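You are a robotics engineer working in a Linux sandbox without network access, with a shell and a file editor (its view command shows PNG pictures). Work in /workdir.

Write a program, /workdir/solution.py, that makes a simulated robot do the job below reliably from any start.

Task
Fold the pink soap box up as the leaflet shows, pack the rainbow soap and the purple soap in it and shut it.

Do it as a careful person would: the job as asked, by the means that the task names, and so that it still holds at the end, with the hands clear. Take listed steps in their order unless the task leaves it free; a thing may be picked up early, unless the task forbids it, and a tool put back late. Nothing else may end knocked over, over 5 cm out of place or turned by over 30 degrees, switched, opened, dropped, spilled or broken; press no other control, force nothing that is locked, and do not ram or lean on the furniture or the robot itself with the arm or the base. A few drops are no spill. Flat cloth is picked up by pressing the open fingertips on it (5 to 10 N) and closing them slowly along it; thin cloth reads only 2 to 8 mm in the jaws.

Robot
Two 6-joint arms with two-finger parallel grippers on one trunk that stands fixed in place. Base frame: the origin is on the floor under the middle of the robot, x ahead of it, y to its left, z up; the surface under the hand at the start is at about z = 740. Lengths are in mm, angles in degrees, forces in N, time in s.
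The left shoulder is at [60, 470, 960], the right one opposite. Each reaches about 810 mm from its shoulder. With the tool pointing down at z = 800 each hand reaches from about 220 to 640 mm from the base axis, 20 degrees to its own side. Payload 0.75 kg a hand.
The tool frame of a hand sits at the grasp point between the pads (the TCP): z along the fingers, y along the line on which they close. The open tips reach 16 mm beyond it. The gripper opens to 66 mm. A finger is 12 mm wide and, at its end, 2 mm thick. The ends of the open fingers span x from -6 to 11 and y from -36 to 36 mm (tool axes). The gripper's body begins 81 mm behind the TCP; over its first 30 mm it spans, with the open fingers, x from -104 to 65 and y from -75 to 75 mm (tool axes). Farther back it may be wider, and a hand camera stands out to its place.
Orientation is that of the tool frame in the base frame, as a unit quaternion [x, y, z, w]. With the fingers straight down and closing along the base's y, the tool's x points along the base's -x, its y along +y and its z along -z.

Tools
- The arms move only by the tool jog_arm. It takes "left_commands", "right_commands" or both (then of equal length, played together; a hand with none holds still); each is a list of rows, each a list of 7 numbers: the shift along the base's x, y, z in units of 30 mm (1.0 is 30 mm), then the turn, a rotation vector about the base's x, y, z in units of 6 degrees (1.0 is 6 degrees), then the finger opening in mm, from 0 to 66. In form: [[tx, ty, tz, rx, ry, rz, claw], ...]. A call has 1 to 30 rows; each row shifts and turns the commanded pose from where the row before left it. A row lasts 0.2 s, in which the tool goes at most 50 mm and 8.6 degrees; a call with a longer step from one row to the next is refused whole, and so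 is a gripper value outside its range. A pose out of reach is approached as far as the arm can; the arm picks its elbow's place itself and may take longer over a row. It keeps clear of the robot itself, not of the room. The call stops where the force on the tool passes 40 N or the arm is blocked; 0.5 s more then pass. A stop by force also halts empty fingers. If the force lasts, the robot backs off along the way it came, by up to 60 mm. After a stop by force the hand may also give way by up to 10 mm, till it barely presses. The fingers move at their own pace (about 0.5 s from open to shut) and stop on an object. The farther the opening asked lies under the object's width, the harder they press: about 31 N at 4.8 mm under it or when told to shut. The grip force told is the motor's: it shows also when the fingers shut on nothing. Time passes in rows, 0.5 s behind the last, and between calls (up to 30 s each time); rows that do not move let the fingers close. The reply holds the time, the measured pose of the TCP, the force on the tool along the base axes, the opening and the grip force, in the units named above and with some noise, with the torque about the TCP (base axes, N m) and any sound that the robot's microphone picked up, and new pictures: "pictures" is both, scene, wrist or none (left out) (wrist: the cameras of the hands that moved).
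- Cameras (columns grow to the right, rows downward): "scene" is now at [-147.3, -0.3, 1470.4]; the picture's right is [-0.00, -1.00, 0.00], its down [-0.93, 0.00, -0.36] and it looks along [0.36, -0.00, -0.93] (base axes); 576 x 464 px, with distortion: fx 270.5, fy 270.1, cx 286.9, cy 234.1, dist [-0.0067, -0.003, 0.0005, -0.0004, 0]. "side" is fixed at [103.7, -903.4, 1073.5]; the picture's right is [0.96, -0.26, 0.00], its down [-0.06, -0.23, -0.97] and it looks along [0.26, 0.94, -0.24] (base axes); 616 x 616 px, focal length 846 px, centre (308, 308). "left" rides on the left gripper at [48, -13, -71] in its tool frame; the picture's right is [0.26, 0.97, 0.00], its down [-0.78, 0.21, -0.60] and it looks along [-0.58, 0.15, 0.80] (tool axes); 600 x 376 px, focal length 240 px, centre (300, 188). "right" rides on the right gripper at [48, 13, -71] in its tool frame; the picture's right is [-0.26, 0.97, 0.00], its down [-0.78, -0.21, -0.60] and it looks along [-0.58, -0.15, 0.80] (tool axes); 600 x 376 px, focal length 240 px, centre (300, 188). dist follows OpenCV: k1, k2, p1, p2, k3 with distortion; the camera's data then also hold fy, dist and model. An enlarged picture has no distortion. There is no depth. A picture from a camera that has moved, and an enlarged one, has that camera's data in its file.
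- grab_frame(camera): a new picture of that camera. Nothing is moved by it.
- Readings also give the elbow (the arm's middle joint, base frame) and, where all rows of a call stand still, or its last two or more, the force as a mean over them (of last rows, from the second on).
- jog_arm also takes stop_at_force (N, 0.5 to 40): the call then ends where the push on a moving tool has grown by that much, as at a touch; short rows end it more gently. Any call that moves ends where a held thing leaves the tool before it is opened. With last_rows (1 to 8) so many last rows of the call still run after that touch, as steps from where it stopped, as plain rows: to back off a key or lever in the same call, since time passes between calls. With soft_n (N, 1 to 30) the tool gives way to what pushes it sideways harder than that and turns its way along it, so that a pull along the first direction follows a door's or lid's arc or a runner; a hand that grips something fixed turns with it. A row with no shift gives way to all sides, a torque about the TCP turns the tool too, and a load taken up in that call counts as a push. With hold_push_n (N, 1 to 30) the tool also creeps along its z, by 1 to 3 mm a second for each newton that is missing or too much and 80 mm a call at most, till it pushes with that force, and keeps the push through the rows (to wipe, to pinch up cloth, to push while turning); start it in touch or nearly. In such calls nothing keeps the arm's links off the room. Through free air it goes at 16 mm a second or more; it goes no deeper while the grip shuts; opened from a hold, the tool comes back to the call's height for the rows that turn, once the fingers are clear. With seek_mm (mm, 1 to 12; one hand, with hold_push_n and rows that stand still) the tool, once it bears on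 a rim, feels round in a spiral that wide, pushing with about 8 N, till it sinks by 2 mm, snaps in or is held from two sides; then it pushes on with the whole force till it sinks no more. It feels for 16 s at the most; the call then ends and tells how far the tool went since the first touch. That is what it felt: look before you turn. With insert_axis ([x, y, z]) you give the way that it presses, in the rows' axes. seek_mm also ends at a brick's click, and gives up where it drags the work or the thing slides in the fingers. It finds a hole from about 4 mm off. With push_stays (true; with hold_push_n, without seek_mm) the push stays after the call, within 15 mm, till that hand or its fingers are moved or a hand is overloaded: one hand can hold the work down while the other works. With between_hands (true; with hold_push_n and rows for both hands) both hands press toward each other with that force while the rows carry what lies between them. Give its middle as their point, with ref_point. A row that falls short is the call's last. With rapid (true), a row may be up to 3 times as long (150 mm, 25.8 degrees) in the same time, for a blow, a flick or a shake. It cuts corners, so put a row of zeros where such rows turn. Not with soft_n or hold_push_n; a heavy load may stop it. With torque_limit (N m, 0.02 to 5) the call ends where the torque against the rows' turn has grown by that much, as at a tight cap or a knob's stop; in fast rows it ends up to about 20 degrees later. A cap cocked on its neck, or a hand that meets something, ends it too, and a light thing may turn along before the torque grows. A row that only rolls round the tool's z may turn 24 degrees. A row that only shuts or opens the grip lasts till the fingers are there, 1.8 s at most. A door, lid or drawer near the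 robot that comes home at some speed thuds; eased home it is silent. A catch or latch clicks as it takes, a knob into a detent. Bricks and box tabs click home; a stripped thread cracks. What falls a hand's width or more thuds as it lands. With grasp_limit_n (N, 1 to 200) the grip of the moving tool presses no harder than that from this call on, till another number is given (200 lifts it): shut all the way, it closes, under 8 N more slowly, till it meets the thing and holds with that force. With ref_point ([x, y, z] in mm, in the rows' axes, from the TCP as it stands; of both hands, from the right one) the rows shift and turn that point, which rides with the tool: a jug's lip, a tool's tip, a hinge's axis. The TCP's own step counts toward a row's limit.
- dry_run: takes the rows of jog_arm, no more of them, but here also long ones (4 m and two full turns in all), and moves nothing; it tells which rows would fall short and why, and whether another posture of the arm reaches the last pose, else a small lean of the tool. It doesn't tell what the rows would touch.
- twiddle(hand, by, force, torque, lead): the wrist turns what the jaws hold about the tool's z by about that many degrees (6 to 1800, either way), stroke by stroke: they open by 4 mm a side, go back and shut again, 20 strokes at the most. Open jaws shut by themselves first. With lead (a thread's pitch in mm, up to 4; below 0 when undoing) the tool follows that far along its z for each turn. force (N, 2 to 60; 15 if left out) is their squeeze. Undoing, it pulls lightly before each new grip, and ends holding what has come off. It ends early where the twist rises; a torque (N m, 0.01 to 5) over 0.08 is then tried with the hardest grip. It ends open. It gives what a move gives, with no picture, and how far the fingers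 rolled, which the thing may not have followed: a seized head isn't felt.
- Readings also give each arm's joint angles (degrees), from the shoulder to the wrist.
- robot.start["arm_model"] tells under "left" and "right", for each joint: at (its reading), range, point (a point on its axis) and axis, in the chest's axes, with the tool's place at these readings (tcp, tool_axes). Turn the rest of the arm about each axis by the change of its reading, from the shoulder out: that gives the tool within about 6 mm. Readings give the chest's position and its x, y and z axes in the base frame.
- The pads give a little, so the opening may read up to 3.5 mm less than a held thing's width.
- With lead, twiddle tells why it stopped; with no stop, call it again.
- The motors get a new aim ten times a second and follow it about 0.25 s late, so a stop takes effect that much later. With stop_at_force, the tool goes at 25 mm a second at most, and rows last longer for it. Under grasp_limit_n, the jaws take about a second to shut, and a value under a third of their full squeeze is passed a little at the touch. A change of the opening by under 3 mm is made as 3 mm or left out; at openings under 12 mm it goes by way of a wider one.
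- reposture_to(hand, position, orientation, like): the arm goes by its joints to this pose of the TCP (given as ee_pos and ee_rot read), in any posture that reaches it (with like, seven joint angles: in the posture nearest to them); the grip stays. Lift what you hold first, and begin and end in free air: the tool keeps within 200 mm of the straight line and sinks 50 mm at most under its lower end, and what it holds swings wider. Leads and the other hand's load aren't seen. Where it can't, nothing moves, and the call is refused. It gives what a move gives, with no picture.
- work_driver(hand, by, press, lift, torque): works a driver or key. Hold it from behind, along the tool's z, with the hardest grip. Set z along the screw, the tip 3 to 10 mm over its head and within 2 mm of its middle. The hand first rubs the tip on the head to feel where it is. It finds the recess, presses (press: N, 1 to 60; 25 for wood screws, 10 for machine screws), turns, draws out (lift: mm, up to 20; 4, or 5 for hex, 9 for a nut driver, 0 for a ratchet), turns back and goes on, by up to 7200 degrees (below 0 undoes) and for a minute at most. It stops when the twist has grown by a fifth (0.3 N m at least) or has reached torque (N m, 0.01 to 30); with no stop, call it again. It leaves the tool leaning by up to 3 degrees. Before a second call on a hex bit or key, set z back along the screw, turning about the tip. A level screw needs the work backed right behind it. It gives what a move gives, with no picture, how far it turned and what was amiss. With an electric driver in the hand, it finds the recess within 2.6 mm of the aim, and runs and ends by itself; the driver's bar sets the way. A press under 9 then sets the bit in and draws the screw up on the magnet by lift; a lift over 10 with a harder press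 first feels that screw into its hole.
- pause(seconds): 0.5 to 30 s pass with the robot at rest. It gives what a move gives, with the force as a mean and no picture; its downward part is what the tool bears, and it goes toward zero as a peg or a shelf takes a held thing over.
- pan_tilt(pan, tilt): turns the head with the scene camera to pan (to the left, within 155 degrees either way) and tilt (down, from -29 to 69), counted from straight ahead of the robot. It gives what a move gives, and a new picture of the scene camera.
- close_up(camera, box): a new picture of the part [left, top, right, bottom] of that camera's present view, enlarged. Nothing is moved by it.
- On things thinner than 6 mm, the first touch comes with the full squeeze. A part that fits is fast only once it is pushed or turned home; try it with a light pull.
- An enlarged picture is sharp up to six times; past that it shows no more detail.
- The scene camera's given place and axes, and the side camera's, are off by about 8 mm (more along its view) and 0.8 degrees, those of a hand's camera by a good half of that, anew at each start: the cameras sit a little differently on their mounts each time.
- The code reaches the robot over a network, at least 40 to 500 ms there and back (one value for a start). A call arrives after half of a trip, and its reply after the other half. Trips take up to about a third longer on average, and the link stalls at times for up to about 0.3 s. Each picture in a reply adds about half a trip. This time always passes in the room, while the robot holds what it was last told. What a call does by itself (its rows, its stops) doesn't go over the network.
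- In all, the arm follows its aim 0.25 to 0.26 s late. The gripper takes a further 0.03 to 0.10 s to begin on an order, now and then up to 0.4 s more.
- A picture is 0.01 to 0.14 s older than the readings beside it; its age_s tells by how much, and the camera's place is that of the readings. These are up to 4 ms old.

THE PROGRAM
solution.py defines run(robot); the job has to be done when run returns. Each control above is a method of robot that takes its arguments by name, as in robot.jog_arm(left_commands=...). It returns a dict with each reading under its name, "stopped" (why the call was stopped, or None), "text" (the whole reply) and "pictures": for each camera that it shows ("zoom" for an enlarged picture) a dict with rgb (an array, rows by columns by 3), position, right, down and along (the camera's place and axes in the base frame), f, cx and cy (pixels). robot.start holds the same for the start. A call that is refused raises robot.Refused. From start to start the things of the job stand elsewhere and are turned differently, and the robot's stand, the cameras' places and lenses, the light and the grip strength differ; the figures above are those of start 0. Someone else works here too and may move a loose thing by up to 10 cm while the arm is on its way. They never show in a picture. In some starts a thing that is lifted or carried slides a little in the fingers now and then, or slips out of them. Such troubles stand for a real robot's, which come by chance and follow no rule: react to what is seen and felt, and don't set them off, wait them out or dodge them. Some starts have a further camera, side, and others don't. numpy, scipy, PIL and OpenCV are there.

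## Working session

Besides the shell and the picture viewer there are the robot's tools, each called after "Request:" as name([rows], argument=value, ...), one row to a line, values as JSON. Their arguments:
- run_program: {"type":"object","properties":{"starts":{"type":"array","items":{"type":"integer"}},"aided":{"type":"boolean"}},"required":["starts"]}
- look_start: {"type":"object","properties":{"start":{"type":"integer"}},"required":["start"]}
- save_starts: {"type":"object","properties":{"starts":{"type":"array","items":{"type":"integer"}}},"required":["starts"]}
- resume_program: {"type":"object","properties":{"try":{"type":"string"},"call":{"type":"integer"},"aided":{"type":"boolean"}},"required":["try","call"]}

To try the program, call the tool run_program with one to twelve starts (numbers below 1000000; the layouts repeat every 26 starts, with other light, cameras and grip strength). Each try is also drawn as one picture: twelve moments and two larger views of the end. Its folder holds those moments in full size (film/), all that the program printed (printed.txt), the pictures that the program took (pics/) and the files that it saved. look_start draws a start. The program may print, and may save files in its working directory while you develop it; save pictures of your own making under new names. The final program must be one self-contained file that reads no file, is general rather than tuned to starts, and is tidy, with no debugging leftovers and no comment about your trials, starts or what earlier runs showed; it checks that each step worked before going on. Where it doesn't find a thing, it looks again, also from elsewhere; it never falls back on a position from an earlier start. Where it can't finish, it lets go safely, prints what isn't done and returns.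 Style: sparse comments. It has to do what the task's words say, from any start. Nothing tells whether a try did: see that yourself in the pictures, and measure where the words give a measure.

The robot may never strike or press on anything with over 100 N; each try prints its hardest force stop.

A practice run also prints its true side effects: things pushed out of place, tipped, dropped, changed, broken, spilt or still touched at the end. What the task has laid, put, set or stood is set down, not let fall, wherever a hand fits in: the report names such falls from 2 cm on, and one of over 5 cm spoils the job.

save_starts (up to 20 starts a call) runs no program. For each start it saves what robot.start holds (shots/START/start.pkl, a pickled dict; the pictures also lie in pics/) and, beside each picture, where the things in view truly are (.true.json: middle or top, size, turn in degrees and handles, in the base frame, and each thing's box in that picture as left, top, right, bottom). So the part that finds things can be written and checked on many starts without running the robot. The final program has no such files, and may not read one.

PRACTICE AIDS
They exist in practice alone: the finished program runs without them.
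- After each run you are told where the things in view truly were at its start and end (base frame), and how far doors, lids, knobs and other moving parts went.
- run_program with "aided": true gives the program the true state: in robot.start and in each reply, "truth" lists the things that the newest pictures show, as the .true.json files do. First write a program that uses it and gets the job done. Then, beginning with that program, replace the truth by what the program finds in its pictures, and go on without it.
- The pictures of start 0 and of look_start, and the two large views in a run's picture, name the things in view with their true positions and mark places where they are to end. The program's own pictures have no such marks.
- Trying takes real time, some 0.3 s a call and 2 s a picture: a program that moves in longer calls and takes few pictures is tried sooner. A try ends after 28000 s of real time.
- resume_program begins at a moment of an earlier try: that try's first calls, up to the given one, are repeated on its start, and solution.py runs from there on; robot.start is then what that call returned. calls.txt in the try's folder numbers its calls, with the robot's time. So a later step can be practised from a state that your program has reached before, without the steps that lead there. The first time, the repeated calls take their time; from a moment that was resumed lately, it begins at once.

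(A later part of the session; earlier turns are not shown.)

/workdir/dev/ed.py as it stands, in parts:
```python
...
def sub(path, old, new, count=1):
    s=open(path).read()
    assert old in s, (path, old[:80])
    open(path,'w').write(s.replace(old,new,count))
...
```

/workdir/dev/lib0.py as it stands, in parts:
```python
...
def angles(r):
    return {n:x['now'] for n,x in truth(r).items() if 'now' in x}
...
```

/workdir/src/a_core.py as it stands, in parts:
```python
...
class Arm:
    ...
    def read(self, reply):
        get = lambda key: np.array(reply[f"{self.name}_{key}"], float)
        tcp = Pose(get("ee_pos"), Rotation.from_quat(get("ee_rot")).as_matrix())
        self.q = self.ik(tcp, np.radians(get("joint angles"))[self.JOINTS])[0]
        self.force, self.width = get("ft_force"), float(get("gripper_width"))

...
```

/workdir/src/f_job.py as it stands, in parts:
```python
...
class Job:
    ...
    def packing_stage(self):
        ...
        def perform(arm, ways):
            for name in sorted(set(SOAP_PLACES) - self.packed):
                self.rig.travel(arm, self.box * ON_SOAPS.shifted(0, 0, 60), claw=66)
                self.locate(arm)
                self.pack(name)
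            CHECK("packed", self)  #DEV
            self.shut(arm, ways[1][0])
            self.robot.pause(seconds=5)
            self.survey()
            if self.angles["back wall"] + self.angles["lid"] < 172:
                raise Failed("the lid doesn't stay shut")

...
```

```bash
cd /workdir && cat src/c_vision.py src/d_calib.py
```

```text
FITS = []  #DEV
def sample(image, uv):
    uv = uv.astype(np.float32)
    return cv2.remap(image.astype(np.float32), uv[..., 0], uv[..., 1], cv2.INTER_LINEAR, borderValue=(np.nan,) * 4)


def chroma(rgb):
    r, g, b = np.moveaxis(np.log(rgb + 8), -1, 0)
    return r + b - 2 * g, r - b


class View:
    """A picture, white-balanced by the table's grey."""

    def __init__(self, picture, grey=None):
        self.rgb, self.f = picture["rgb"], picture["f"]
        self.centre = vec(picture["cx"], picture["cy"]) - 0.5
        axes = np.stack([picture["right"], picture["down"], picture["along"]], 1)
        self.pose = Pose(picture["position"], Rotation.from_matrix(axes).as_matrix())
        smooth = cv2.GaussianBlur(self.rgb * np.float32(1 if grey is None else 150 / grey), (0, 0), 0.7)
        self.light = smooth.mean(2)
        self.red = smooth[..., 0] + smooth[..., 2] - 2 * smooth[..., 1]
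        self.magenta, self.warm = chroma(cv2.blur(smooth, (3, 3)))
        least = np.interp(self.rgb[..., 0], (225, 250), (0.15, 0.06))  # overexposed card is paler
        self.pink = (self.magenta > least) & (self.warm > 0.03) & (self.light > 35)
        self.card = np.where(self.pink, 1.0, np.where(self.light < 70, 0.0, -1.0))

    def hide_fingers(self, hand, opening):
        """The fingers mirror the card's colour."""
        points = hand_points(round(opening), 999)
        points = points[(points[:, 2] > -90) & (points[:, 0] < 29) & (np.abs(points[:, 1]) < 70)]
        hulls = [cv2.convexHull(self.project(hand(points[points[:, 1] * s >= 0])).astype(np.float32)) for s in (1, -1)]
        hidden = (cv2.dilate(fill(self.light.shape, hulls), np.ones((9, 9))) > 0) & (self.light < 85)
        self.light[hidden] = self.pink[hidden] = self.card[hidden] = 0

    def hide_soap(self, top):
        corners = top(np.array(list(product((-0.55, 0.55), (-0.55, 0.55), (0, -1.1)))) * SOAP)
        hidden = fill(self.light.shape, [cv2.convexHull(self.project(corners).astype(np.float32))]) > 0
        self.light[hidden] = self.pink[hidden] = self.card[hidden] = 0

    def pixels(self, local):
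        return self.centre + self.f * local[..., :2] / np.maximum(local[..., 2:], 1)

    def project(self, points):
        return self.pixels(self.pose.inv()(points))

    def from_above(self, image, plane, x, y):
        """The picture as it falls on a grid in a plane."""
        return sample(image, self.project(plane(np.stack([*np.meshgrid(x, y, indexing="ij"), 0 * np.outer(x, y)], -1))))

    def grey_at(self, points):
        uv = self.project(points)[None]
        usable = sample(self.card, uv)[0] < -0.5
        return np.median(sample(self.rgb, uv)[0][usable], 0) if usable.any() else None


def finger_corners(view, light, mount):
    """The two end corners of each open finger, from a picture with a light ground behind them."""
    found = []
    for y in (-33, 33):
        uv = view.pixels(mount.inv()(TIP + [[5, y, 0], [-5, y, 0], [0, y, -16]]))
        u, v = uv[:2].mean(0).astype(int) - 50
        patch = cv2.resize(light[v:v + 100, u:u + 100], None, fx=4, fy=4, interpolation=cv2.INTER_CUBIC)
        dark, bright = np.percentile(patch, [5, 65])
        _, labels, stats, _ = cv2.connectedComponentsWithStats((patch < dark + 0.45 * (bright - dark)).astype(np.uint8))
        points = (np.argwhere(labels == 1 + stats[1:, 4].argmax())[:, ::-1] + 0.5) / 4 - 0.5 + (u, v)
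        along = unit(uv[0] - uv[1])
        out = vec(along[1], -along[0])
        out *= np.sign(out @ (uv[0] - uv[2]))
        for direction in (out + 0.9 * along, out - 0.3 * along):
            reach = points @ direction
            found.append(points[reach > reach.max() - 0.25].mean(0))
    return np.array(found)


def faces(view, frames):
    """The same frames, each raised to the face that the camera sees."""
    return {name: frame * Pose((0, 0, CARD * (frame.inv()(view.pose.p)[2] > CARD / 2))) for name, frame in frames.items()}


def fill(shape, polygons):
    mask = np.zeros(shape, np.uint8)
    for polygon in polygons:
        if len(polygon) > 2:
            cv2.fillPoly(mask, [np.round(polygon * 16).astype(np.int32)], 1, shift=4)
    return mask


def facing(view, box, angles):
    """The surfaces that are turned toward the camera, each with its panel and that panel's frame as the camera has it."""
    return [(index, frame, outline, normal, kind)
            for index, (name, frame) in enumerate(panel_frames(view.pose.inv() * box, angles).items())
            for outline, normal, kind in surfaces(name) if frame.R @ normal @ frame(outline[0]) < -1e-3]


def silhouette(view, box, angles):
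    """Where the picture would be pink."""
    nearest, pink = np.zeros(view.light.shape), np.zeros(view.light.shape, bool)
    for _, frame, outline, normal, kind in facing(view, box, angles):
        outline, normal = frame(outline), frame.R @ normal
        found = cv2.findNonZero(fill(pink.shape, [view.pixels(outline[outline[:, 2] > 15])]))
        if found is not None:
            u, v = found.reshape(-1, 2).T
            nearness = ((np.c_[u, v] - view.centre) @ normal[:2] / view.f + normal[2]) / (normal @ outline[0])
            front = nearness > nearest[v, u]
            nearest[v[front], u[front]], pink[v[front], u[front]] = nearness[front], kind == "pink"
    return pink


def explained(view, box, angles):
    return view.card[silhouette(view, box, angles)].sum()


def likeliest_angle(view, box, angles, name, candidates):
    """The crease's angle that best explains where the picture is pink. Ties go to the angle expected."""
    expected = angles.get(name, 0)
    return max(candidates, key=lambda a: explained(view, box, {**angles, name: a}) - 4 * abs(a - expected))


def outline_match(view, box, angles):
    """The share of the model's outline, where the robot doesn't hide it, that has card inside and none outside."""
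    around = lambda mask, size: cv2.dilate(mask.astype(np.uint8), np.ones((size, size))) > 0
    outside = around(~around(silhouette(view, box, angles), 5), 5)
    outline = around(outside, 3) & around(~outside, 3) & ~around(view.card == 0, 9)
    return (around(view.card > 0, 11) & around(view.card < 0, 11))[outline].sum() / (outline.sum() + 1)


def find_box(view, angles, last, turns, cell=3.0):
    """Rough pose of the box in an overview, by its outline; dark parts may hide it."""
    x, y, half = np.arange(0, 800, cell), np.arange(-600, 600, cell), int(250 / cell)
    top = np.pad(np.nan_to_num(view.from_above(view.card, flat_pose(0, 0, 0), x, y)), half)
    best, near = (0.0, None), last.p[:2]
    for yaw in last.yaw + np.arange(-turns, turns, 3):
        polygons = []
        for name, face in faces(view, panel_frames(flat_pose(*near, yaw), angles)).items():
            rays = face(PANELS[name].rim) - view.pose.p
            on_table = view.pose.p + rays * (TABLE - view.pose.p[2]) / rays[:, 2:]
            polygons.append((on_table[:, :2] - near)[:, ::-1] / cell + half)
        shape = fill((2 * half + 1,) * 2, polygons).astype(np.float32)
        match = cv2.matchTemplate(top, 2 * shape - cv2.dilate(shape, np.ones((9, 9))), cv2.TM_CCORR) / shape.sum()
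        i, j = np.unravel_index(match.argmax(), match.shape)
        if match[i, j] > best[0]:
            best = (match[i, j], flat_pose(x[i], y[j], yaw))
    LOG("find_box", best[0], best[1] and (*best[1].p[:2], best[1].yaw))  #DEV
    return best[1] if best[0] > 0.3 else None


def match_edges(view, box, angles, reach):
    """Searches across the model's outline for where the card ends.

    Gives for each point found its panel, its place in the flat blank, its pixel and the outline's normal there.
    """
    parts = []
    for index, frame, outline, _, kind in facing(view, box, angles):
        if kind != "cut":
            ahead = np.roll(outline, -1, 0)
            point = (outline + ahead) / 2
            parts.append(np.c_[np.full(len(point), index), point, frame(point)[:, 2],
                               view.pixels(frame(point)), view.pixels(frame(ahead))])
    panel, flat, depth, uv, ahead = np.split(np.concatenate(parts), [1, 4, 5, 7], 1)
    normal = (ahead - uv)[:, ::-1] * (-1, 1) / (np.linalg.norm(ahead - uv, axis=1, keepdims=True) + 1e-9)
    pink = silhouette(view, box, angles)
    across = lambda *steps: sample(pink, uv[:, None] + normal[:, None] * vec(*steps)[:, None])
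    normal *= np.where(across(2) > 0.5, -1, 1)
    clear = (np.abs(across(-4, -1, 1.5, 5) - (1, 1, 0, 0)).max(1) < 0.5) & (depth[:, 0] > 20)
    if not clear.any():
        return [], [], [], []
    panel, flat, uv, normal = panel[clear, 0].astype(int), flat[clear], uv[clear], normal[clear]
    steps = np.arange(-reach - 6, reach + 6.1, 0.5)
    line = uv[:, None] + normal[:, None] * steps[:, None]
    red, light, pink = (sample(image, line) for image in (view.red, view.light, view.pink))
    drop = red[:, 10:-14] - red[:, 14:-10] + 0.3 * np.maximum(light[:, 10:-14] - light[:, 14:-10], 0)
    clean = (pink[:, 6:-18] > 0.5) & (pink[:, 20:-4] < 0.5) & (light[:, 20:-4] > 0.45 * light[:, 6:-18])
    drop = np.where(clean & np.isfinite(drop), drop, 0)
    i, j = np.arange(len(uv)), drop.argmax(1).clip(1, drop.shape[1] - 2)
    before, peak, after = drop[i, j - 1], drop[i, j], drop[i, j + 1]
    shift = steps[12:-12][j] + 0.5 * np.clip((after - before) / (2 * (2 * peak - before - after) + 1e-6), -0.5, 0.5)
    return [column[peak > 8] for column in (panel, flat, uv + normal * shift[:, None], normal)]


def fit_box(view, guess, angles, spread, loose=(), reaches=(30, 20, 12, 8, 5, 3, 3)):
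    """Refines the pose and the bent creases. Gives both, the number of edge points that agree, and their information."""
    creases = [name for name in PANELS if angles.get(name) or name in loose]
    moved_by = np.array([[hangs_on(name, crease) for crease in creases] for name in PANELS])
    spread = np.r_[spread[:3], np.radians(np.r_[spread[3:], [12 if name in loose else 2 for name in creases]])]
    box, bends, to_camera = guess, np.zeros(len(creases)), view.pose.inv()
    bent = lambda: {name: angles.get(name, 0) + bend for name, bend in zip(creases, np.degrees(bends))}
    for reach in reaches:
        panel, flat, seen, normal = match_edges(view, box, bent(), reach)
        if len(panel) < 15:
            return guess, angles, 0, None
        for _ in range(3):
            frames = panel_frames(box, bent())
            R, p = np.array([f.R for f in frames.values()]), np.array([f.p for f in frames.values()])
            world = np.einsum("nij,nj->ni", R[panel], flat) + p[panel]
            local = to_camera(world)
            error = ((view.pixels(local) - seen) * normal).sum(1)
            slope = view.f / local[:, 2:] * np.c_[normal, -(normal * local[:, :2]).sum(1) / local[:, 2]] @ view.pose.R.T
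            swings = [np.cross(world - frames[name](PANELS[name].crease), slope) @ frames[name].R @ PANELS[name].axis
                      * moved_by[panel, k] for k, name in enumerate(creases)]
            J = np.column_stack([slope, np.cross(world - box.p, slope), *swings])
            weight = 1 / (1 + (error / max(0.6, reach / 5)) ** 2) / max(1, reach / 4) ** 2
            information = J.T @ (J * weight[:, None])
            step = -np.linalg.solve(information + np.diag(spread ** -2),
                                    J.T @ (weight * error) + np.r_[guess.to(box), bends] / spread ** 2)
            box, bends = box.step(step[:6]), bends + step[6:]
    return box, bent(), int((np.abs(error) < 1).sum()), information


def track_box(view, box, angles, loose):
    """Fits the box from near and from farther off. Gives pose and creases, or None if neither fit explains the picture."""
    for name in loose:
        angles = {**angles, name: likeliest_angle(view, box, angles, name, np.arange(0, angles[name] + 30, 5))}
    fits = []
    for spread, reaches, favour in ((vec(5, 5, 1.5, 0.4, 0.4, 1.5), (10, 7, 5, 3, 3), 1.25),
                                    (vec(15, 15, 1.5, 0.4, 0.4, 5), (30, 20, 12, 8, 5, 3, 3), 1)):
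        found, bent, count, _ = fit_box(view, box, angles, spread, loose, reaches)
        agreement = outline_match(view, found, bent)
        if count >= 15 and agreement > 0.75 and np.linalg.norm(found.p - box.p) < 30:
            fits.append((favour * agreement * count, found, bent))
        FITS.append((count, agreement))  #DEV
    return max(fits, key=lambda fit: fit[0])[1:] if fits else None


def soap_print(name, cell):
    """The colours of a soap's top."""
    x, y = np.meshgrid(*[np.arange(-int(size / cell), int(size / cell) + 1) * cell for size in SOAP[:2] / 2], indexing="ij")
    if name == "purple soap":
        rgb = np.where(np.abs(x)[..., None] < 15.5, (205, 200, 175), (135, 85, 175))
    else:
        colours = vec((105, 55, 150), (45, 80, 170), (60, 135, 70), (220, 190, 50), (220, 120, 40), (190, 50, 45), (210,) * 3)
        ring = np.digitize(np.hypot(x, y + 13.5), (8, 11.7, 15.4, 19.1, 22.8, 26.5))
        rgb = colours[np.where(y > -13.5, ring, 6)]
    return np.dstack(chroma(cv2.GaussianBlur(rgb.astype(np.float32), (0, 0), 1.2 / cell)))


def find_soap(view, name, near, span):
    """Pose of the middle of a soap's top, searched in the plane of a pose; None if it isn't there."""
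    colours = np.dstack([view.magenta, view.warm]) * (view.light > 45)[..., None]
    for cell, span, turns in ((2.5, span, range(0, 360, 10)), (0.8, 6, range(-8, 9))):
        template, results = soap_print(name, cell), []
        places = np.arange(-span, span + cell, cell)
        x, y = (places[0] + (np.arange(len(places) + size - 1) - size // 2) * cell for size in template.shape[:2])
        for angle in turns:
            plane = near * Pose((0, 0, 0), turn(UP, angle))
            seen = np.nan_to_num(view.from_above(colours, plane, x, y))
            shared, own = (cv2.matchTemplate(a, b, cv2.TM_CCORR) / (template ** 2).sum()
                           for a, b in ((seen, template), (seen ** 2, np.ones_like(template))))
            gain = np.clip(shared, 0.45, 1.2)  # glare pales the print
            misfit = (own - 2 * gain * shared) / gain ** 2 + 1
            i, j = np.unravel_index(misfit.argmin(), misfit.shape)
            results.append((misfit[i, j], plane * Pose((places[i], places[j], 0))))
        misfit, near = min(results, key=lambda result: result[0])
    LOG("soap", name, round(100 * misfit), near.p, near.yaw)  #DEV
    return near if misfit < 0.5 else None


class Room:
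    """Distances to the robot's platform, to low things like the board and to tall ones like the leaflet."""

    CELL, PLATFORM = 4.0, (172, 830)

    def __init__(self, view, box, angles, soaps, on_table):
        self.on_table = on_table
        x, y = np.arange(0, 800, self.CELL), np.arange(-700, 700, self.CELL)
        top = lambda image: np.nan_to_num(view.from_above(image, flat_pose(0, 0, 0), x, y))
        grown = lambda mask, by: ndimage.distance_transform_edt(~mask) * self.CELL < by
        shade = cv2.GaussianBlur(np.log(view.light + 8), (0, 0), 1)
        edges = top(np.hypot(*np.gradient(shade))) > 0.03
        low = (top(view.warm) > 0.2) & (top(view.magenta) < 0.05)
        card = grown(top(silhouette(view, box, angles)) > 0.5, 20)
        for soap in soaps:
            spot = np.hypot(x[:, None] - soap.p[0], y - soap.p[1]) < 46
            low, card = (low & ~spot, card | spot) if card[spot].mean() > 0.3 else (low | spot, card)
        low = ndimage.binary_opening(low, np.ones((5, 5)))
        robot = ndimage.binary_opening(top(view.light) < 70, np.ones((4, 4)))
        tall = edges & (x[:, None] > 330) & ~grown(low | robot, 32) & ~card
        patches, _ = ndimage.label(grown(tall, 20))
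        tall &= np.bincount(patches[tall], minlength=patches.max() + 1)[patches] > 40
        tall = ~grown(~grown(tall, 60), 60) | tall | (x[:, None] > 760)
        self.low, self.tall = (ndimage.distance_transform_edt(~mask) * self.CELL for mask in (low, tall))

    def overhang(self, points):
        """How far points may lie beyond the table's near edge, which the platform hides."""
        y = np.arange(-700, 700, 10)
        edge = (self.on_table[:, :1] + 0.27 * np.abs(self.on_table[:, 1:2] - y)).min(0) - 10
        return np.interp(points[..., 1], y, np.minimum(edge, 235)) - points[..., 0]

    def to_platform(self, points):
        return np.maximum(points[..., 0] - self.PLATFORM[0], points[..., 2] - self.PLATFORM[1])

    def clearance(self, points):
        x, y, z = np.moveaxis(points, -1, 0)
        height, column = z - TABLE, np.clip((y + 702) / self.CELL, 0, self.low.shape[1] - 1).astype(int)
        at = lambda table, x: table[np.clip(x / self.CELL + 0.5, 0, len(table) - 1).astype(int), column]
        platform = np.where(height > 12, self.to_platform(points), np.inf)
        leaning_back = at(self.tall, x - 0.4 * height)
        return np.minimum(np.minimum(np.maximum(at(self.low, x), height - 30), leaning_back), platform)


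def viewpoint(arm, point, R):
    """A pose from which the hand's camera sees the point clear of the fingers, or None."""
    p = point - R @ (vec(45, 0, -87) + 230 * unit((-0.35, 0, 1)))
    p = np.clip(p, (270, -np.inf, TABLE + 90), (450, np.inf, np.inf)) + np.outer(np.arange(0, 250, 10), (0, arm.sign, 0))
    q = arm.postures(p, np.tile(R, (len(p), 1, 1)))[0]
    usable = (q[:, 2] > 28) & (q[:, 2] < 150) & (q[:, 4] > 18) & (q[:, 4] < 120) & (np.abs(q[:, 5]) < 160)
    return Pose(p[usable.argmax()], R) if usable.any() else None


def calibrate(rig, blank):
    """Fits joint zeros and camera mounts of both arms to pictures of the blank. Gives the blank's pose."""
    shots, fingers = [], []
    table = [(x, y, TABLE) for x in range(260, 540, 10) for y in range(-100, 450, 10)]
    for arm in rig.arms:
        s, views, arm.cal = arm.sign, [], Arm.CAL_MEAN.copy()
        for heading, lean, roll in ((50, 5, 0), (90, 35, 0), (90, 40, 80), (100, 20, 30), (10, 30, 0),
                                    (10, 35, -70), (50, 40, -80), (60, 10, 50)):
            pose = viewpoint(arm, blank((0, 20, 0)), aim(-s * heading, lean, -s * roll))
            if pose is None:
                continue
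            rig.travel(arm, pose, claw=66)
            if rig.grey.get(arm.name) is None:
                rig.grey[arm.name] = rig.grab(arm).grey_at(table)
            view = rig.grab(arm)
            views.append(view)
            found, _, count, information = fit_box(view, blank, {}, vec(20, 20, 10, 4, 4, 5),
                                                   reaches=(45, 30, 20, 12, 8, 5, 3, 3))
            LOG("shot", arm.name, count, found.p - blank.p, view.grey_at(table))  #DEV
            if count > 70:
                spread = np.linalg.inv(information + 1e-4 * np.eye(6)) * 0.4 ** 2
                spread += np.diag(np.r_[[0.7] * 3, np.radians([0.15] * 3)] ** 2)
                shots.append((arm, arm.q, arm.side, arm.mount(view), view.pose.inv() * found,
                              np.linalg.cholesky(np.linalg.inv(spread)).T))
        if sum(shot[0] is arm for shot in shots) < 3:
            raise Failed(f"the {arm.name} camera doesn't see the blank well")
        ground = np.percentile([view.light for view in views], 80, axis=0)
        fingers.append((view, arm.mount(view), finger_corners(view, ground, arm.mount(view))))
        rig.park(arm)
    corners = TIP + [[x, y, 0] for y in (-33, 33) for x in (5, -5)]

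    def unpack(x):
        cals = [Arm.CAL_MEAN + Arm.CAL_SD * part for part in np.split(x[3:], 2)]
        return flat_pose(blank.p[0] + x[0], blank.p[1] + x[1], blank.yaw + x[2] / 3), dict(zip(rig.arms, cals))

    def errors(x):
        pose, cals = unpack(x)
        parts = [weight @ pose.to(arm.camera(mount, q, side, cals[arm]) * seen)
                 for arm, q, side, mount, seen, weight in shots]
        for cal, (view, mount, seen) in zip(cals.values(), fingers):
            camera = mount.step(np.r_[cal[14:17], np.radians(cal[17:])])
            parts.append((view.pixels(camera.inv()(corners)) - seen).ravel() / 0.5)
        return np.concatenate(parts + [x[3:]])

    fit = least_squares(errors, np.zeros(3 + 2 * len(Arm.CAL_SD)), loss="soft_l1", f_scale=2.5)
    pose, cals = unpack(fit.x)
    for arm in rig.arms:
        arm.cal = cals[arm]
    LOG("calib", len(shots), fit.cost, pose.p, pose.yaw, [a.cal for a in rig.arms], fit.fun[6 * len(shots):][:16])  #DEV
    return pose
```

```bash
cd /workdir && cat src/e_plan.py && cat dev/build.py dev/harness.py dev/full.py dev/ed.py
```

```text
HOLD_FORCE = -26 * UP
HOLDS = [aim(*angles) for angles in product(range(0, 360, 30), (12, 22, 29, 36), (180, 90, -90, 0))]
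DRAG_FORCE = -10 * UP
DRAG_SPOTS = (-104, -62), (104, -62), (-92, 140), (92, 140)


def excess(value, good, worst):
    return np.maximum((value - good) / (worst - good), 0) ** 2


def holding(spot, R):
    return Pose(vec(*spot, CARD + 5 * abs(R[2, 0])), R)


class Part:
    """A piece of work. Each way of doing it is a list of (pose, opening, force) in the box's frame."""

    def __init__(self, ways, spots=(), by_helper=False):
        self.ways, self.spots, self.by_helper = ways, list(spots), by_helper


class Stage:
    """Parts that are done with the box in one place, the helper holding it down at one of their spots."""

    def __init__(self, name, parts, result, perform, states=({},), workers=("left", "right")):
        self.name, self.parts, self.result, self.perform, self.workers = name, parts, result, perform, workers
        self.states = states  # what a failure may leave
        self.crowding = self.costs = None


class Drag:
    """Closed hands press on the flat blank and draw it along. It takes two to turn it."""

    def __init__(self, arms, spots, lean):
        self.arms, self.spots, self.turns = arms, spots, len(arms) > 1
        self.axes = [aim(-80, 8, -90) if arm.name == "left" else aim(62, lean, 90) for arm in arms]
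        self.label = spots, lean  #DEV

    def poses(self, box, height=0):
        return [Pose(box((*spot, CARD + height)), R) for spot, R in zip(self.spots, self.axes)]


class Grip:
    """One hand has a side wall by its faces."""

    def __init__(self, arm, name, angle, flip, lean):
        panel = PANELS[name]
        pose = Pose(panel.crease + (panel.length - 15) * panel.out, np.c_[flip * panel.axis, flip * UP, -panel.out])
        self.arm, self.turns = arm, True
        self.pose = panel_frames(ORIGIN, {name: angle})[name] * pose * Pose((0, 0, 0), turn((0, 1, 0), lean))
        self.label = arm.name, name, flip, lean  #DEV


class Planner:
    """Finds where on the table a stage is easy for both arms, and how to slide the box there.

    Boxes are rows of x, y, yaw. Each term of a cost is 1 at its limit.
    """

    AXES = np.arange(260, 501, 20), np.arange(-100, 381, 20), np.arange(-180, 180, 10)
    REGRIP, PER_MM = 0.12, 0.0003

    def __init__(self, rig):
        self.rig = rig
        self.grid = np.array(list(product(*self.AXES)), float)

    @staticmethod
    def world(boxes, points):
        return np.c_[boxes[:, :2], np.full(len(boxes), TABLE)][:, None] + points @ yawed(-boxes[:, 2])

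    def effort(self, arm, p, R, opening, force, limit):
        q, moment = arm.postures(p, R)
        out = p - arm.points[1]
        radius = np.hypot(out[:, 0], out[:, 1])
        moment += (radius * force[..., 2] - out[:, 2] * (force * out)[:, :2].sum(1) / radius) / 1000
        pushes = np.abs(force[..., :2]).max(initial=0) > 5
        terms = np.array([excess(q[:, 1], 52, 67), excess(q[:, 2], 60, 24), excess(np.abs(q[:, 3]), 100, 150),
                          excess(q[:, 4], 40, 15), excess(q[:, 4], 108, 120), excess(np.abs(q[:, 5]), 135, 163),
                          excess(moment, 9.5, 13), excess(radius, *((390, 310) if pushes else (330, 230))),
                          excess(self.rig.room.overhang(p), -20, 0) * (p[:, 2] < TABLE + 10)])
        cost = np.where(terms.max(0) <= limit, terms.sum(0), np.inf)
        alive = np.isfinite(cost)
        hand = p[alive, None] + hand_points(opening, 999) @ R[alive].swapaxes(1, 2)
        # The robot keeps its commanded pose off the platform, and that lies about 1 mm a newton beyond the real one.
        commanded = hand + np.broadcast_to(force, p.shape)[alive, None] - (6, 0, 10)
        gap = np.minimum(self.rig.room.clearance(hand), self.rig.room.to_platform(commanded)).min(1)
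        cost[alive] += np.where(excess(gap, 25, 7) <= limit, excess(gap, 25, 7), np.inf)
        return cost, q[:, 5]

    def hardest(self, arm, boxes, keys, limit):
        """The cost of the worst pose of a way, whose roll must not pass the wrist's stop."""
        cost, roll = np.zeros(len(boxes)), np.full(len(boxes), np.nan)
        for pose, opening, force in keys:
            alive = np.isfinite(cost)
            R = yawed(boxes[alive, 2])
            own, now = self.effort(arm, self.world(boxes[alive], pose.p[None])[:, 0], R @ pose.R, round(opening), R @ force, limit)
            cost[alive] = np.where(np.abs(now - roll[alive]) > 150, np.inf, np.maximum(cost[alive], own))
            roll[alive] = now
        return cost

    def room_for(self, boxes, angles, limit):
        gap = self.rig.room.clearance(self.world(boxes, card_points(angles)[::3])).min(1)
        overhang = self.rig.room.overhang(self.world(boxes, PANELS["floor"].rim[::4])).max(1)
        terms = np.array([excess(gap, 35, 8), excess(overhang, -10, 40)])
        return np.where(terms.max(0) <= limit, terms.sum(0), np.inf) / 2

    @staticmethod
    def crowding(part, states):
        """How near the holding hand comes to the working one and to raised card, by way, hold and spot."""
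        if not part.spots:
            return np.zeros((len(part.ways), len(HOLDS), 1))
        card = np.concatenate([card_points(angles) for angles in states])
        hands = np.array([[holding(spot, R)(hand_points(0, 16)) for spot in part.spots] for R in HOLDS])
        gap = lambda points, most: cKDTree(points).query(hands, distance_upper_bound=most)[0].min(-1).clip(0, most)
        swept = [np.concatenate([pose(hand_points(round(opening))) for pose, opening, _ in keys]) for keys in part.ways.values()]
        cost = np.array([excess(gap(points, 25), 25, 11) for points in swept]) + excess(gap(card[card[:, 2] > 8], 14), 14, 4)
        return np.where(cost <= 1, cost / 2 + np.linalg.norm(np.subtract(part.spots, part.spots[0]), axis=1) / 600, np.inf)

    def assess(self, stage, boxes, angles, limit=1.0):
        """The stage's cost for each box; for the first box also the worker, and the way and the hold of each part."""
        states = angles, {**angles, **stage.result}
        if stage.crowding is None:
            stage.crowding = [self.crowding(part, states) for part in stage.parts]
        base = np.max([self.room_for(boxes, state, limit) for state in states], 0)
        best, choice = np.full(len(boxes), np.inf), None
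        held = any(part.spots for part in stage.parts)
        holds = [h for h in range(len(HOLDS)) if all(np.isfinite(c[:, h]).any() for c in stage.crowding)] if held else [0]
        wrist = lambda pose: pose((0, 0, -215))
        for worker in (arm for arm in self.rig.arms if arm.name in stage.workers):
            helper, cells, tables = self.rig.other(worker), np.flatnonzero(np.isfinite(base)), []
            for part in stage.parts:
                tables.append(np.array([self.hardest(helper if part.by_helper else worker, boxes[cells], keys, limit)
                                        for keys in part.ways.values()]))
                alive = np.isfinite(tables[-1]).any(0)
                cells, tables = cells[alive], [table[:, alive] for table in tables]
            outward = worker.sign * yawed(boxes[cells, 2])[:, 1]

            @lru_cache
            def holding_down(spot, h):
                return self.hardest(helper, boxes[cells], [(holding(spot, HOLDS[h]), 0, HOLD_FORCE)], limit)

            for h in holds if len(cells) else []:
                total, ways = base[cells], []
                for part, table, crowding in zip(stage.parts, tables, stage.crowding):
                    table, chosen = table + crowding[:, h].min(1, keepdims=True), []
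                    for k, (way, keys) in enumerate(part.ways.items()):
                        spot = part.spots[crowding[k, h].argmin()] if part.spots else None
                        hold = spot and holding(spot, HOLDS[h])
                        if hold and np.isfinite(table[k]).any():
                            apart = (np.array([wrist(key[0]) - wrist(hold) for key in keys]) @ outward.T).min(0)
                            table[k] += excess(apart, 130, 60) + 0.6 * holding_down(spot, h) / len(stage.parts) ** 0.5
                        chosen.append((way, hold))
                    total = total + table.min(0) / len(stage.parts) ** 0.5
                    ways.append(chosen[table[:, 0].argmin()])
                if cells[0] == 0 and total[0] < best[0]:
                    choice = worker, ways
                best[cells] = np.minimum(best[cells], total)
        return best, choice

    def handles(self, angles):
        walls = [name for name in ("left side", "right side") if angles.get(name, 0) > 60]
        if walls:
            return [Grip(arm, name, angles[name], flip, lean)
                    for arm, name, flip, lean in product(self.rig.arms, walls, (1, -1), (-25, 0, 25))]
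        return ([Drag(self.rig.arms, spots, lean) for spots in permutations(DRAG_SPOTS, 2) for lean in (20, 32)]
                + [Drag([arm], [spot], 20) for arm in self.rig.arms for spot in ((0, 0), (0, 130))])

    def handling(self, handle, boxes, limit):
        if isinstance(handle, Grip):
            return self.hardest(handle.arm, boxes, [(handle.pose, 26, NO_FORCE), (handle.pose.shifted(0, 0, 45), 26, NO_FORCE)], limit)
        tips = self.world(boxes, np.array([(*spot, CARD) for spot in handle.spots]))
        cost = excess(tips[:, 0, 1] - tips[:, -1, 1], 130, 70) * handle.turns
        cost[cost > limit] = np.inf
        for k, (arm, R) in enumerate(zip(handle.arms, handle.axes)):
            alive = np.isfinite(cost)
            cost[alive] += self.effort(arm, tips[alive, k], np.tile(R, (alive.sum(), 1, 1)), 0, DRAG_FORCE, limit)[0]
        return cost

    @staticmethod
    def apart(a, b):
        d = a - b
        return np.sqrt(d[..., 0] ** 2 + d[..., 1] ** 2 + (2 * wrap(d[..., 2])) ** 2)

    def ways_from(self, here, angles):
        """Shortest paths through a layer of the grid for each handle; the last layer is the box let go."""
        handles, count = self.handles(angles), len(self.grid)
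        room = self.room_for(self.grid, angles, 1.0)
        free, ids = np.flatnonzero(np.isfinite(room)), np.arange(count).reshape(*map(len, self.AXES))
        steps = np.concatenate([np.c_[ids.ravel(), np.roll(ids, shift, (0, 1, 2)).ravel()]
                                for shift in product((-1, 0, 1), repeat=3) if any(shift)])
        lengths = self.apart(self.grid[steps[:, 0]], self.grid[steps[:, 1]])
        steps, lengths = steps[lengths < 40], lengths[lengths < 40]
        first, straight = self.apart(self.grid, here), self.grid[steps[:, 0], 2] == self.grid[steps[:, 1], 2]
        ahead = np.abs(wrap(self.grid[:, 2] - here[2])) <= 5
        let_go, source, edges = len(handles) * count, (len(handles) + 1) * count, []
        for k, handle in enumerate(handles):
            cost = np.full(count, np.inf)
            cost[free] = room[free] + self.handling(handle, self.grid[free], 1.0)
            cells = np.flatnonzero(np.isfinite(cost))
            weight = self.PER_MM * lengths * (1 + 2 * cost[steps].sum(1))
            usable = np.isfinite(weight) & (straight | handle.turns)
            near = cells[(first[cells] < 45) & (ahead[cells] | handle.turns)]
            grip = self.REGRIP + self.handling(handle, here[None], 1.3)[0] / 4 + 3 * self.PER_MM * first[near]
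            edges += [np.c_[steps[usable] + k * count, weight[usable]],
                      np.c_[cells + let_go, cells + k * count, self.REGRIP + cost[cells] / 4],
                      np.c_[cells + k * count, cells + let_go, 1e-6 + cost[cells] / 8],
                      np.c_[np.full(len(near), source), near + k * count, grip][np.isfinite(grip)]]
        start, end, weight = np.concatenate(edges).T
        graph = sparse.csr_matrix((weight, (start.astype(int), end.astype(int))), (source + 1,) * 2)
        distance, previous = dijkstra(graph, indices=source, return_predecessors=True)

        def first_leg(cell):
            nodes = [let_go + cell]
            while previous[nodes[-1]] != source:
                nodes.append(previous[nodes[-1]])
            nodes = np.array(nodes[::-1])
            path = np.r_[[here], self.grid[nodes[:np.argmax(nodes >= let_go)] % count]]
            path[:, 2] = here[2] + np.r_[0, np.cumsum(wrap(np.diff(path[:, 2])))]
            for _ in range(2):
                path[1:-1] = (path[:-2] + 2 * path[1:-1] + path[2:]) / 4
            return handles[nodes[0] // count], [flat_pose(*row) for row in path]

        return distance[let_go:source], first_leg

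    def plan(self, stages, box, angles, patience):
        """The stage to do next, with either how to do it here or the next slide of the box."""
        here = vec(*box.p[:2], box.yaw)
        cost, choice, stage = min(((cost[0], choice, stage) for stage in stages
                                   for cost, choice in [self.assess(stage, here[None], angles, 1.3)]), key=lambda x: x[0])
        if cost > patience + self.REGRIP:
            distance, first_leg = self.ways_from(here, angles)
            for other in stages:
                if other.costs is None:
                    other.costs = self.assess(other, self.grid, angles)[0]
            there = min(stages, key=lambda other: (other.costs + distance).min())
            cell = np.argmin(there.costs + distance)
            LOG("plan", there.name, "here", cost, "there", self.grid[cell], there.costs[cell], distance[cell], "best", there.costs.min())  #DEV
            if there.costs[cell] + distance[cell] + patience < cost:
                return there, None, first_leg(cell)
        if choice is None:
            raise Failed(f"there is no place within reach for the {stage.name}")
        LOG("do", stage.name, here, cost, choice[0].name, [(w, h and (*h.p[:2], heading_of(h.R[:, 2]), np.degrees(np.arccos(-h.R[2, 2])), round(h.R[2, 0], 1))) for w, h in choice[1]])  #DEV
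        return stage, choice, None
import sys,glob,base64,pickle,os,zlib
src=''.join(open(f).read() for f in sorted(glob.glob('/workdir/src/*.py')))
cks=[open(f,'rb').read() for f in sys.argv[2:]]
open('/workdir/solution.py','w').write(src+open('/workdir/dev/harness.py').read()+open(sys.argv[1]).read()+f'\nRESUME={[base64.b64encode(ck) for ck in cks]!r}\n')
compile(open('/workdir/solution.py').read(),'s','exec')
for f,ck in zip(sys.argv[2:],cks): print(f,'resume call',pickle.loads(zlib.decompress(ck))[0])


import pickle, base64, traceback, time
np.set_printoptions(precision=1, suppress=True, linewidth=200)
VERBOSE, STRICT, SEEN, CAMS, PX = True, False, {}, {}, None
class Proxy:
    def __init__(s, robot, n):
        s._r, s.n, s.start, s.Refused, s.truth, s.t, s.aided = robot, n, robot.start, robot.Refused, {}, 0, 'truth' in robot.start
        s.note(robot.start)
    def note(s, r):
        t = r.get('truth'); t = t['things'] if isinstance(t, dict) else t
        s.t = r.get('t', s.t)
        if t and r.get('pictures'): s.truth = {x['name'].replace('pink soap box ', ''): x for x in t}
    def __getattr__(s, name):
        def call(**k):
            s.n += 1
            r = getattr(s._r, name)(**k); s.note(r); s.last = r
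            if name == 'jog_arm':
                L = [l[:200] for l in r['text'].split('\n') if not l.startswith(('left','right','t:','chest','head'))]
                if any(w in l for l in L for w in ('short', 'itself', 'reach', 'clear', 'heard')): LOG('TEXT', L[:3])
            return r
        return call
def fmt(a):
    if isinstance(a, (float, np.floating)): return f'{a:.2f}' if 0 < abs(a) < 1 else f'{a:.1f}' if abs(a) < 100 else f'{a:.0f}'
    if isinstance(a, (list, tuple)): return '[' + ' '.join(map(fmt, a)) + ']'
    if isinstance(a, dict): return '{' + ' '.join(f'{k}:{fmt(v)}' for k, v in a.items()) + '}'
    return str(a)
def LOG(*a):
    with open('log.txt', 'a') as f: f.write(f'#{PX.n} ' + ' '.join(map(fmt, a)) + '\n')
def MORE(*a):
    with open('log.txt', 'rb+') as f: f.seek(-1, 2); f.write((' | ' + ' '.join(map(fmt, a)) + '\n').encode())
def short(n): return ''.join(w[0] for w in n.split()).upper() if n not in ('lid',) else 'LID'
def TRUTH(tag='', cam=None, box=None):
    if not PX.aided or (cam and not VERBOSE): return
    if cam: PX.grab_frame(camera=cam)
    T = PX.truth; b = T.get('pink soap box')
    new = {n: x['now'] for n, x in T.items() if abs(x.get('now', 0) - SEEN.get(n, 0)) > 0.9}
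    SEEN.update(new); out = [{short(n): v for n, v in new.items()}] if new else []
    if b:
        now = vec(*b['centre'][:2], b['yaw'], b['tilt'])
        if box: out += ['err', vec(*(box.p[:2] - now[:2]), wrap(box.yaw - now[2]))]
        if np.abs(now - SEEN.get(0, 0)).max() > 1.5: out += ['at', now]; SEEN[0] = now
    (LOG if tag else MORE)(tag, *out)
def SOAPLOG(name, pose):
    t = PX.truth.get(name)
    if PX.aided and t and pose: MORE('err', pose.p - vec(*t['centre'][:2], t['centre'][2] + 12), (pose.yaw - t['yaw'] + 45) % 90 - 45)
def KEEP(view, box, angles):
    im = np.ascontiguousarray(view.rgb[..., ::-1]); to = view.pose.inv()
    for name, face in faces(view, panel_frames(box, angles)).items():
        rim = (to * face)(PANELS[name].rim); rim = rim[rim[:, 2] > 15]
        if len(rim) > 2: cv2.polylines(im, [np.round(view.pixels(rim) * 16).astype(np.int32)], True, (0, 255, 0), 1, cv2.LINE_AA, 4)
    cv2.imwrite(f'o{PX.n:04d}.jpg', im)
    pickle.dump((enc(view.pose), enc(box), angles, JOB.rig.grey, enc(JOB.box), JOB.angles, {a.name: (a.pose.p, a.pose.R, a.width) for a in JOB.rig.arms}), open(f'o{PX.n:04d}.pkl', 'wb'))
class Quit(Exception): pass
def GIVE_UP():
    if STRICT: raise Quit
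def ZOOM(cam, P, half):
    c = CAMS[cam]; v = View(c); u = v.project(np.array(P, float)); r = v.f * half / v.pose.inv()(P)[2]
    H, W = c['rgb'].shape[:2]; a = H / W; u = np.clip(u, [r, r * a], [W - r, H - r * a])
    return PX.close_up(camera=cam, box=[float(u[0] - r), float(u[1] - r * a), float(u[0] + r), float(u[1] + r * a)])
def enc(o):
    if isinstance(o, Pose): return ('Pose', o.p, o.R)
    if isinstance(o, Room): return ('Room', {k: v.astype(np.float16) for k, v in o.__dict__.items()})
    if isinstance(o, dict): return {k: enc(v) for k, v in o.items()}
    if isinstance(o, list): return [enc(v) for v in o]
    if type(o) is tuple: return ('Tuple', [enc(v) for v in o])
    return o
def dec(o):
    if isinstance(o, tuple) and o[0] == 'Pose': return Pose(o[1], o[2])
    if isinstance(o, tuple) and o[0] == 'Tuple': return tuple(dec(v) for v in o[1])
    if isinstance(o, tuple) and o[0] == 'Room':
        r = Room.__new__(Room); r.__dict__.update({k: v.astype(float) for k, v in o[1].items()}); return r
    if isinstance(o, dict): return {k: dec(v) for k, v in o.items()}
    if isinstance(o, list): return [dec(v) for v in o]
    return o
def CHECK(name, job):
    import zlib
    rig = job.rig
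    cams = {k: {**v, 'rgb': v['rgb'].shape} for k, v in CAMS.items()}
    state = (PX.n, [enc(a.__dict__) for a in rig.arms], enc({k: v for k, v in job.__dict__.items() if k not in ('rig', 'robot', 'planner')}), cams, enc(rig.room), rig.grey, {**SEEN, 't': PX.t})
    open(f'ck_{name}.pkl', 'wb').write(zlib.compress(pickle.dumps(state)))
    LOG('==', name, 't', PX.t, 'real', round(time.time() - T0))
def run(robot):
    global PX, JOB, T0
    import zlib
    T0 = time.time()
    if RESUME:
        far = lambda ck: sum(np.abs(np.radians(robot.start[a['name'] + '_joint angles'])[Arm.JOINTS] - a['q']).sum() for a in ck[1])
        n, arms, state, cams, room, grey, seen = min((pickle.loads(zlib.decompress(base64.b64decode(r))) for r in RESUME), key=lambda ck: far(ck) + abs(ck[-1].get('t', robot.start['t']) - robot.start['t']))
        PX = Proxy(robot, n); rig = Rig.__new__(Rig); rig.robot, rig.room, rig.grey = PX, dec(room), grey; SEEN.update(seen)
        rig.left, rig.right = rig.arms = [Arm.__new__(Arm), Arm.__new__(Arm)]
        for a, d in zip(rig.arms, arms): a.__dict__.update(dec(d))
        CAMS.update({k: {**v, 'rgb': np.zeros(v['rgb'], np.uint8)} for k, v in cams.items()})
        job = Job.__new__(Job); job.robot, job.rig, job.planner = PX, rig, Planner(rig); job.states, job.in_hand = [{}], None; job.__dict__.update(dec(state))
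    else:
        PX = Proxy(robot, 0); job = Job(PX); CAMS.update({k: v for k, v in robot.start['pictures'].items() if k in ('side', 'scene')})
    JOB = job
    try:
        experiment(job)
    except Quit:
        print('QUIT', job.done)
    except Exception:
        LOG(traceback.format_exc()[-900:]); print('EXC', job.done)
    LOG('end t', PX.t, 'real', round(time.time() - T0))
def ang(n, cam='left'):
    if cam: PX.grab_frame(camera=cam)
    return PX.truth.get(n, {}).get('now', -99)
def experiment(job):
    try:
        job.work()
    finally:
        for arm in job.rig.arms: job.rig.park(arm)
        TRUTH("final", "left")
A,B,C,D,E,F=['/workdir/src/'+n+'.py' for n in ('a_core','b_card','c_vision','d_calib','e_plan','f_job')]
def sub(path, old, new, count=1):
    s=open(path).read()
    assert old in s, (path, old[:80])
    open(path,'w').write(s.replace(old,new,count))
def between(path, a, b, new):
    s=open(path).read()
    i=s.index(a);j=s.index(b,i+1) if b else len(s)
    open(path,'w').write(s[:i]+new+s[j:])
```

```bash
cd /workdir && python3 - <<'E'
exec(open('dev/ed.py').read())
sub(F,'self.angles["lid"] < 172','self.angles["lid"] < 179')
E
python3 dev/build.py dev/full.py && cat dev/show.sh && ls runs | tail -5 && nproc && free -g
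```

```text
n=$(ls -d /workdir/runs/* | tail -1 | sed 's/.*runs\///;s/_.*//')
for d in /workdir/runs/${n}_*; do echo "=== $(basename $d)"; grep -v "shot\|find_box\|^#[0-9]* soap [rp]\|calib\| plan " $d/log.txt | tail -n ${1:-200} | cut -c1-${2:-200}; done
077_start3
077_start6
078_start6
079_start6
080_start6
2
               total        used        free      shared  buff/cache   available
Mem:               3           0           3           0           0           3
Swap:              0           0           0
```

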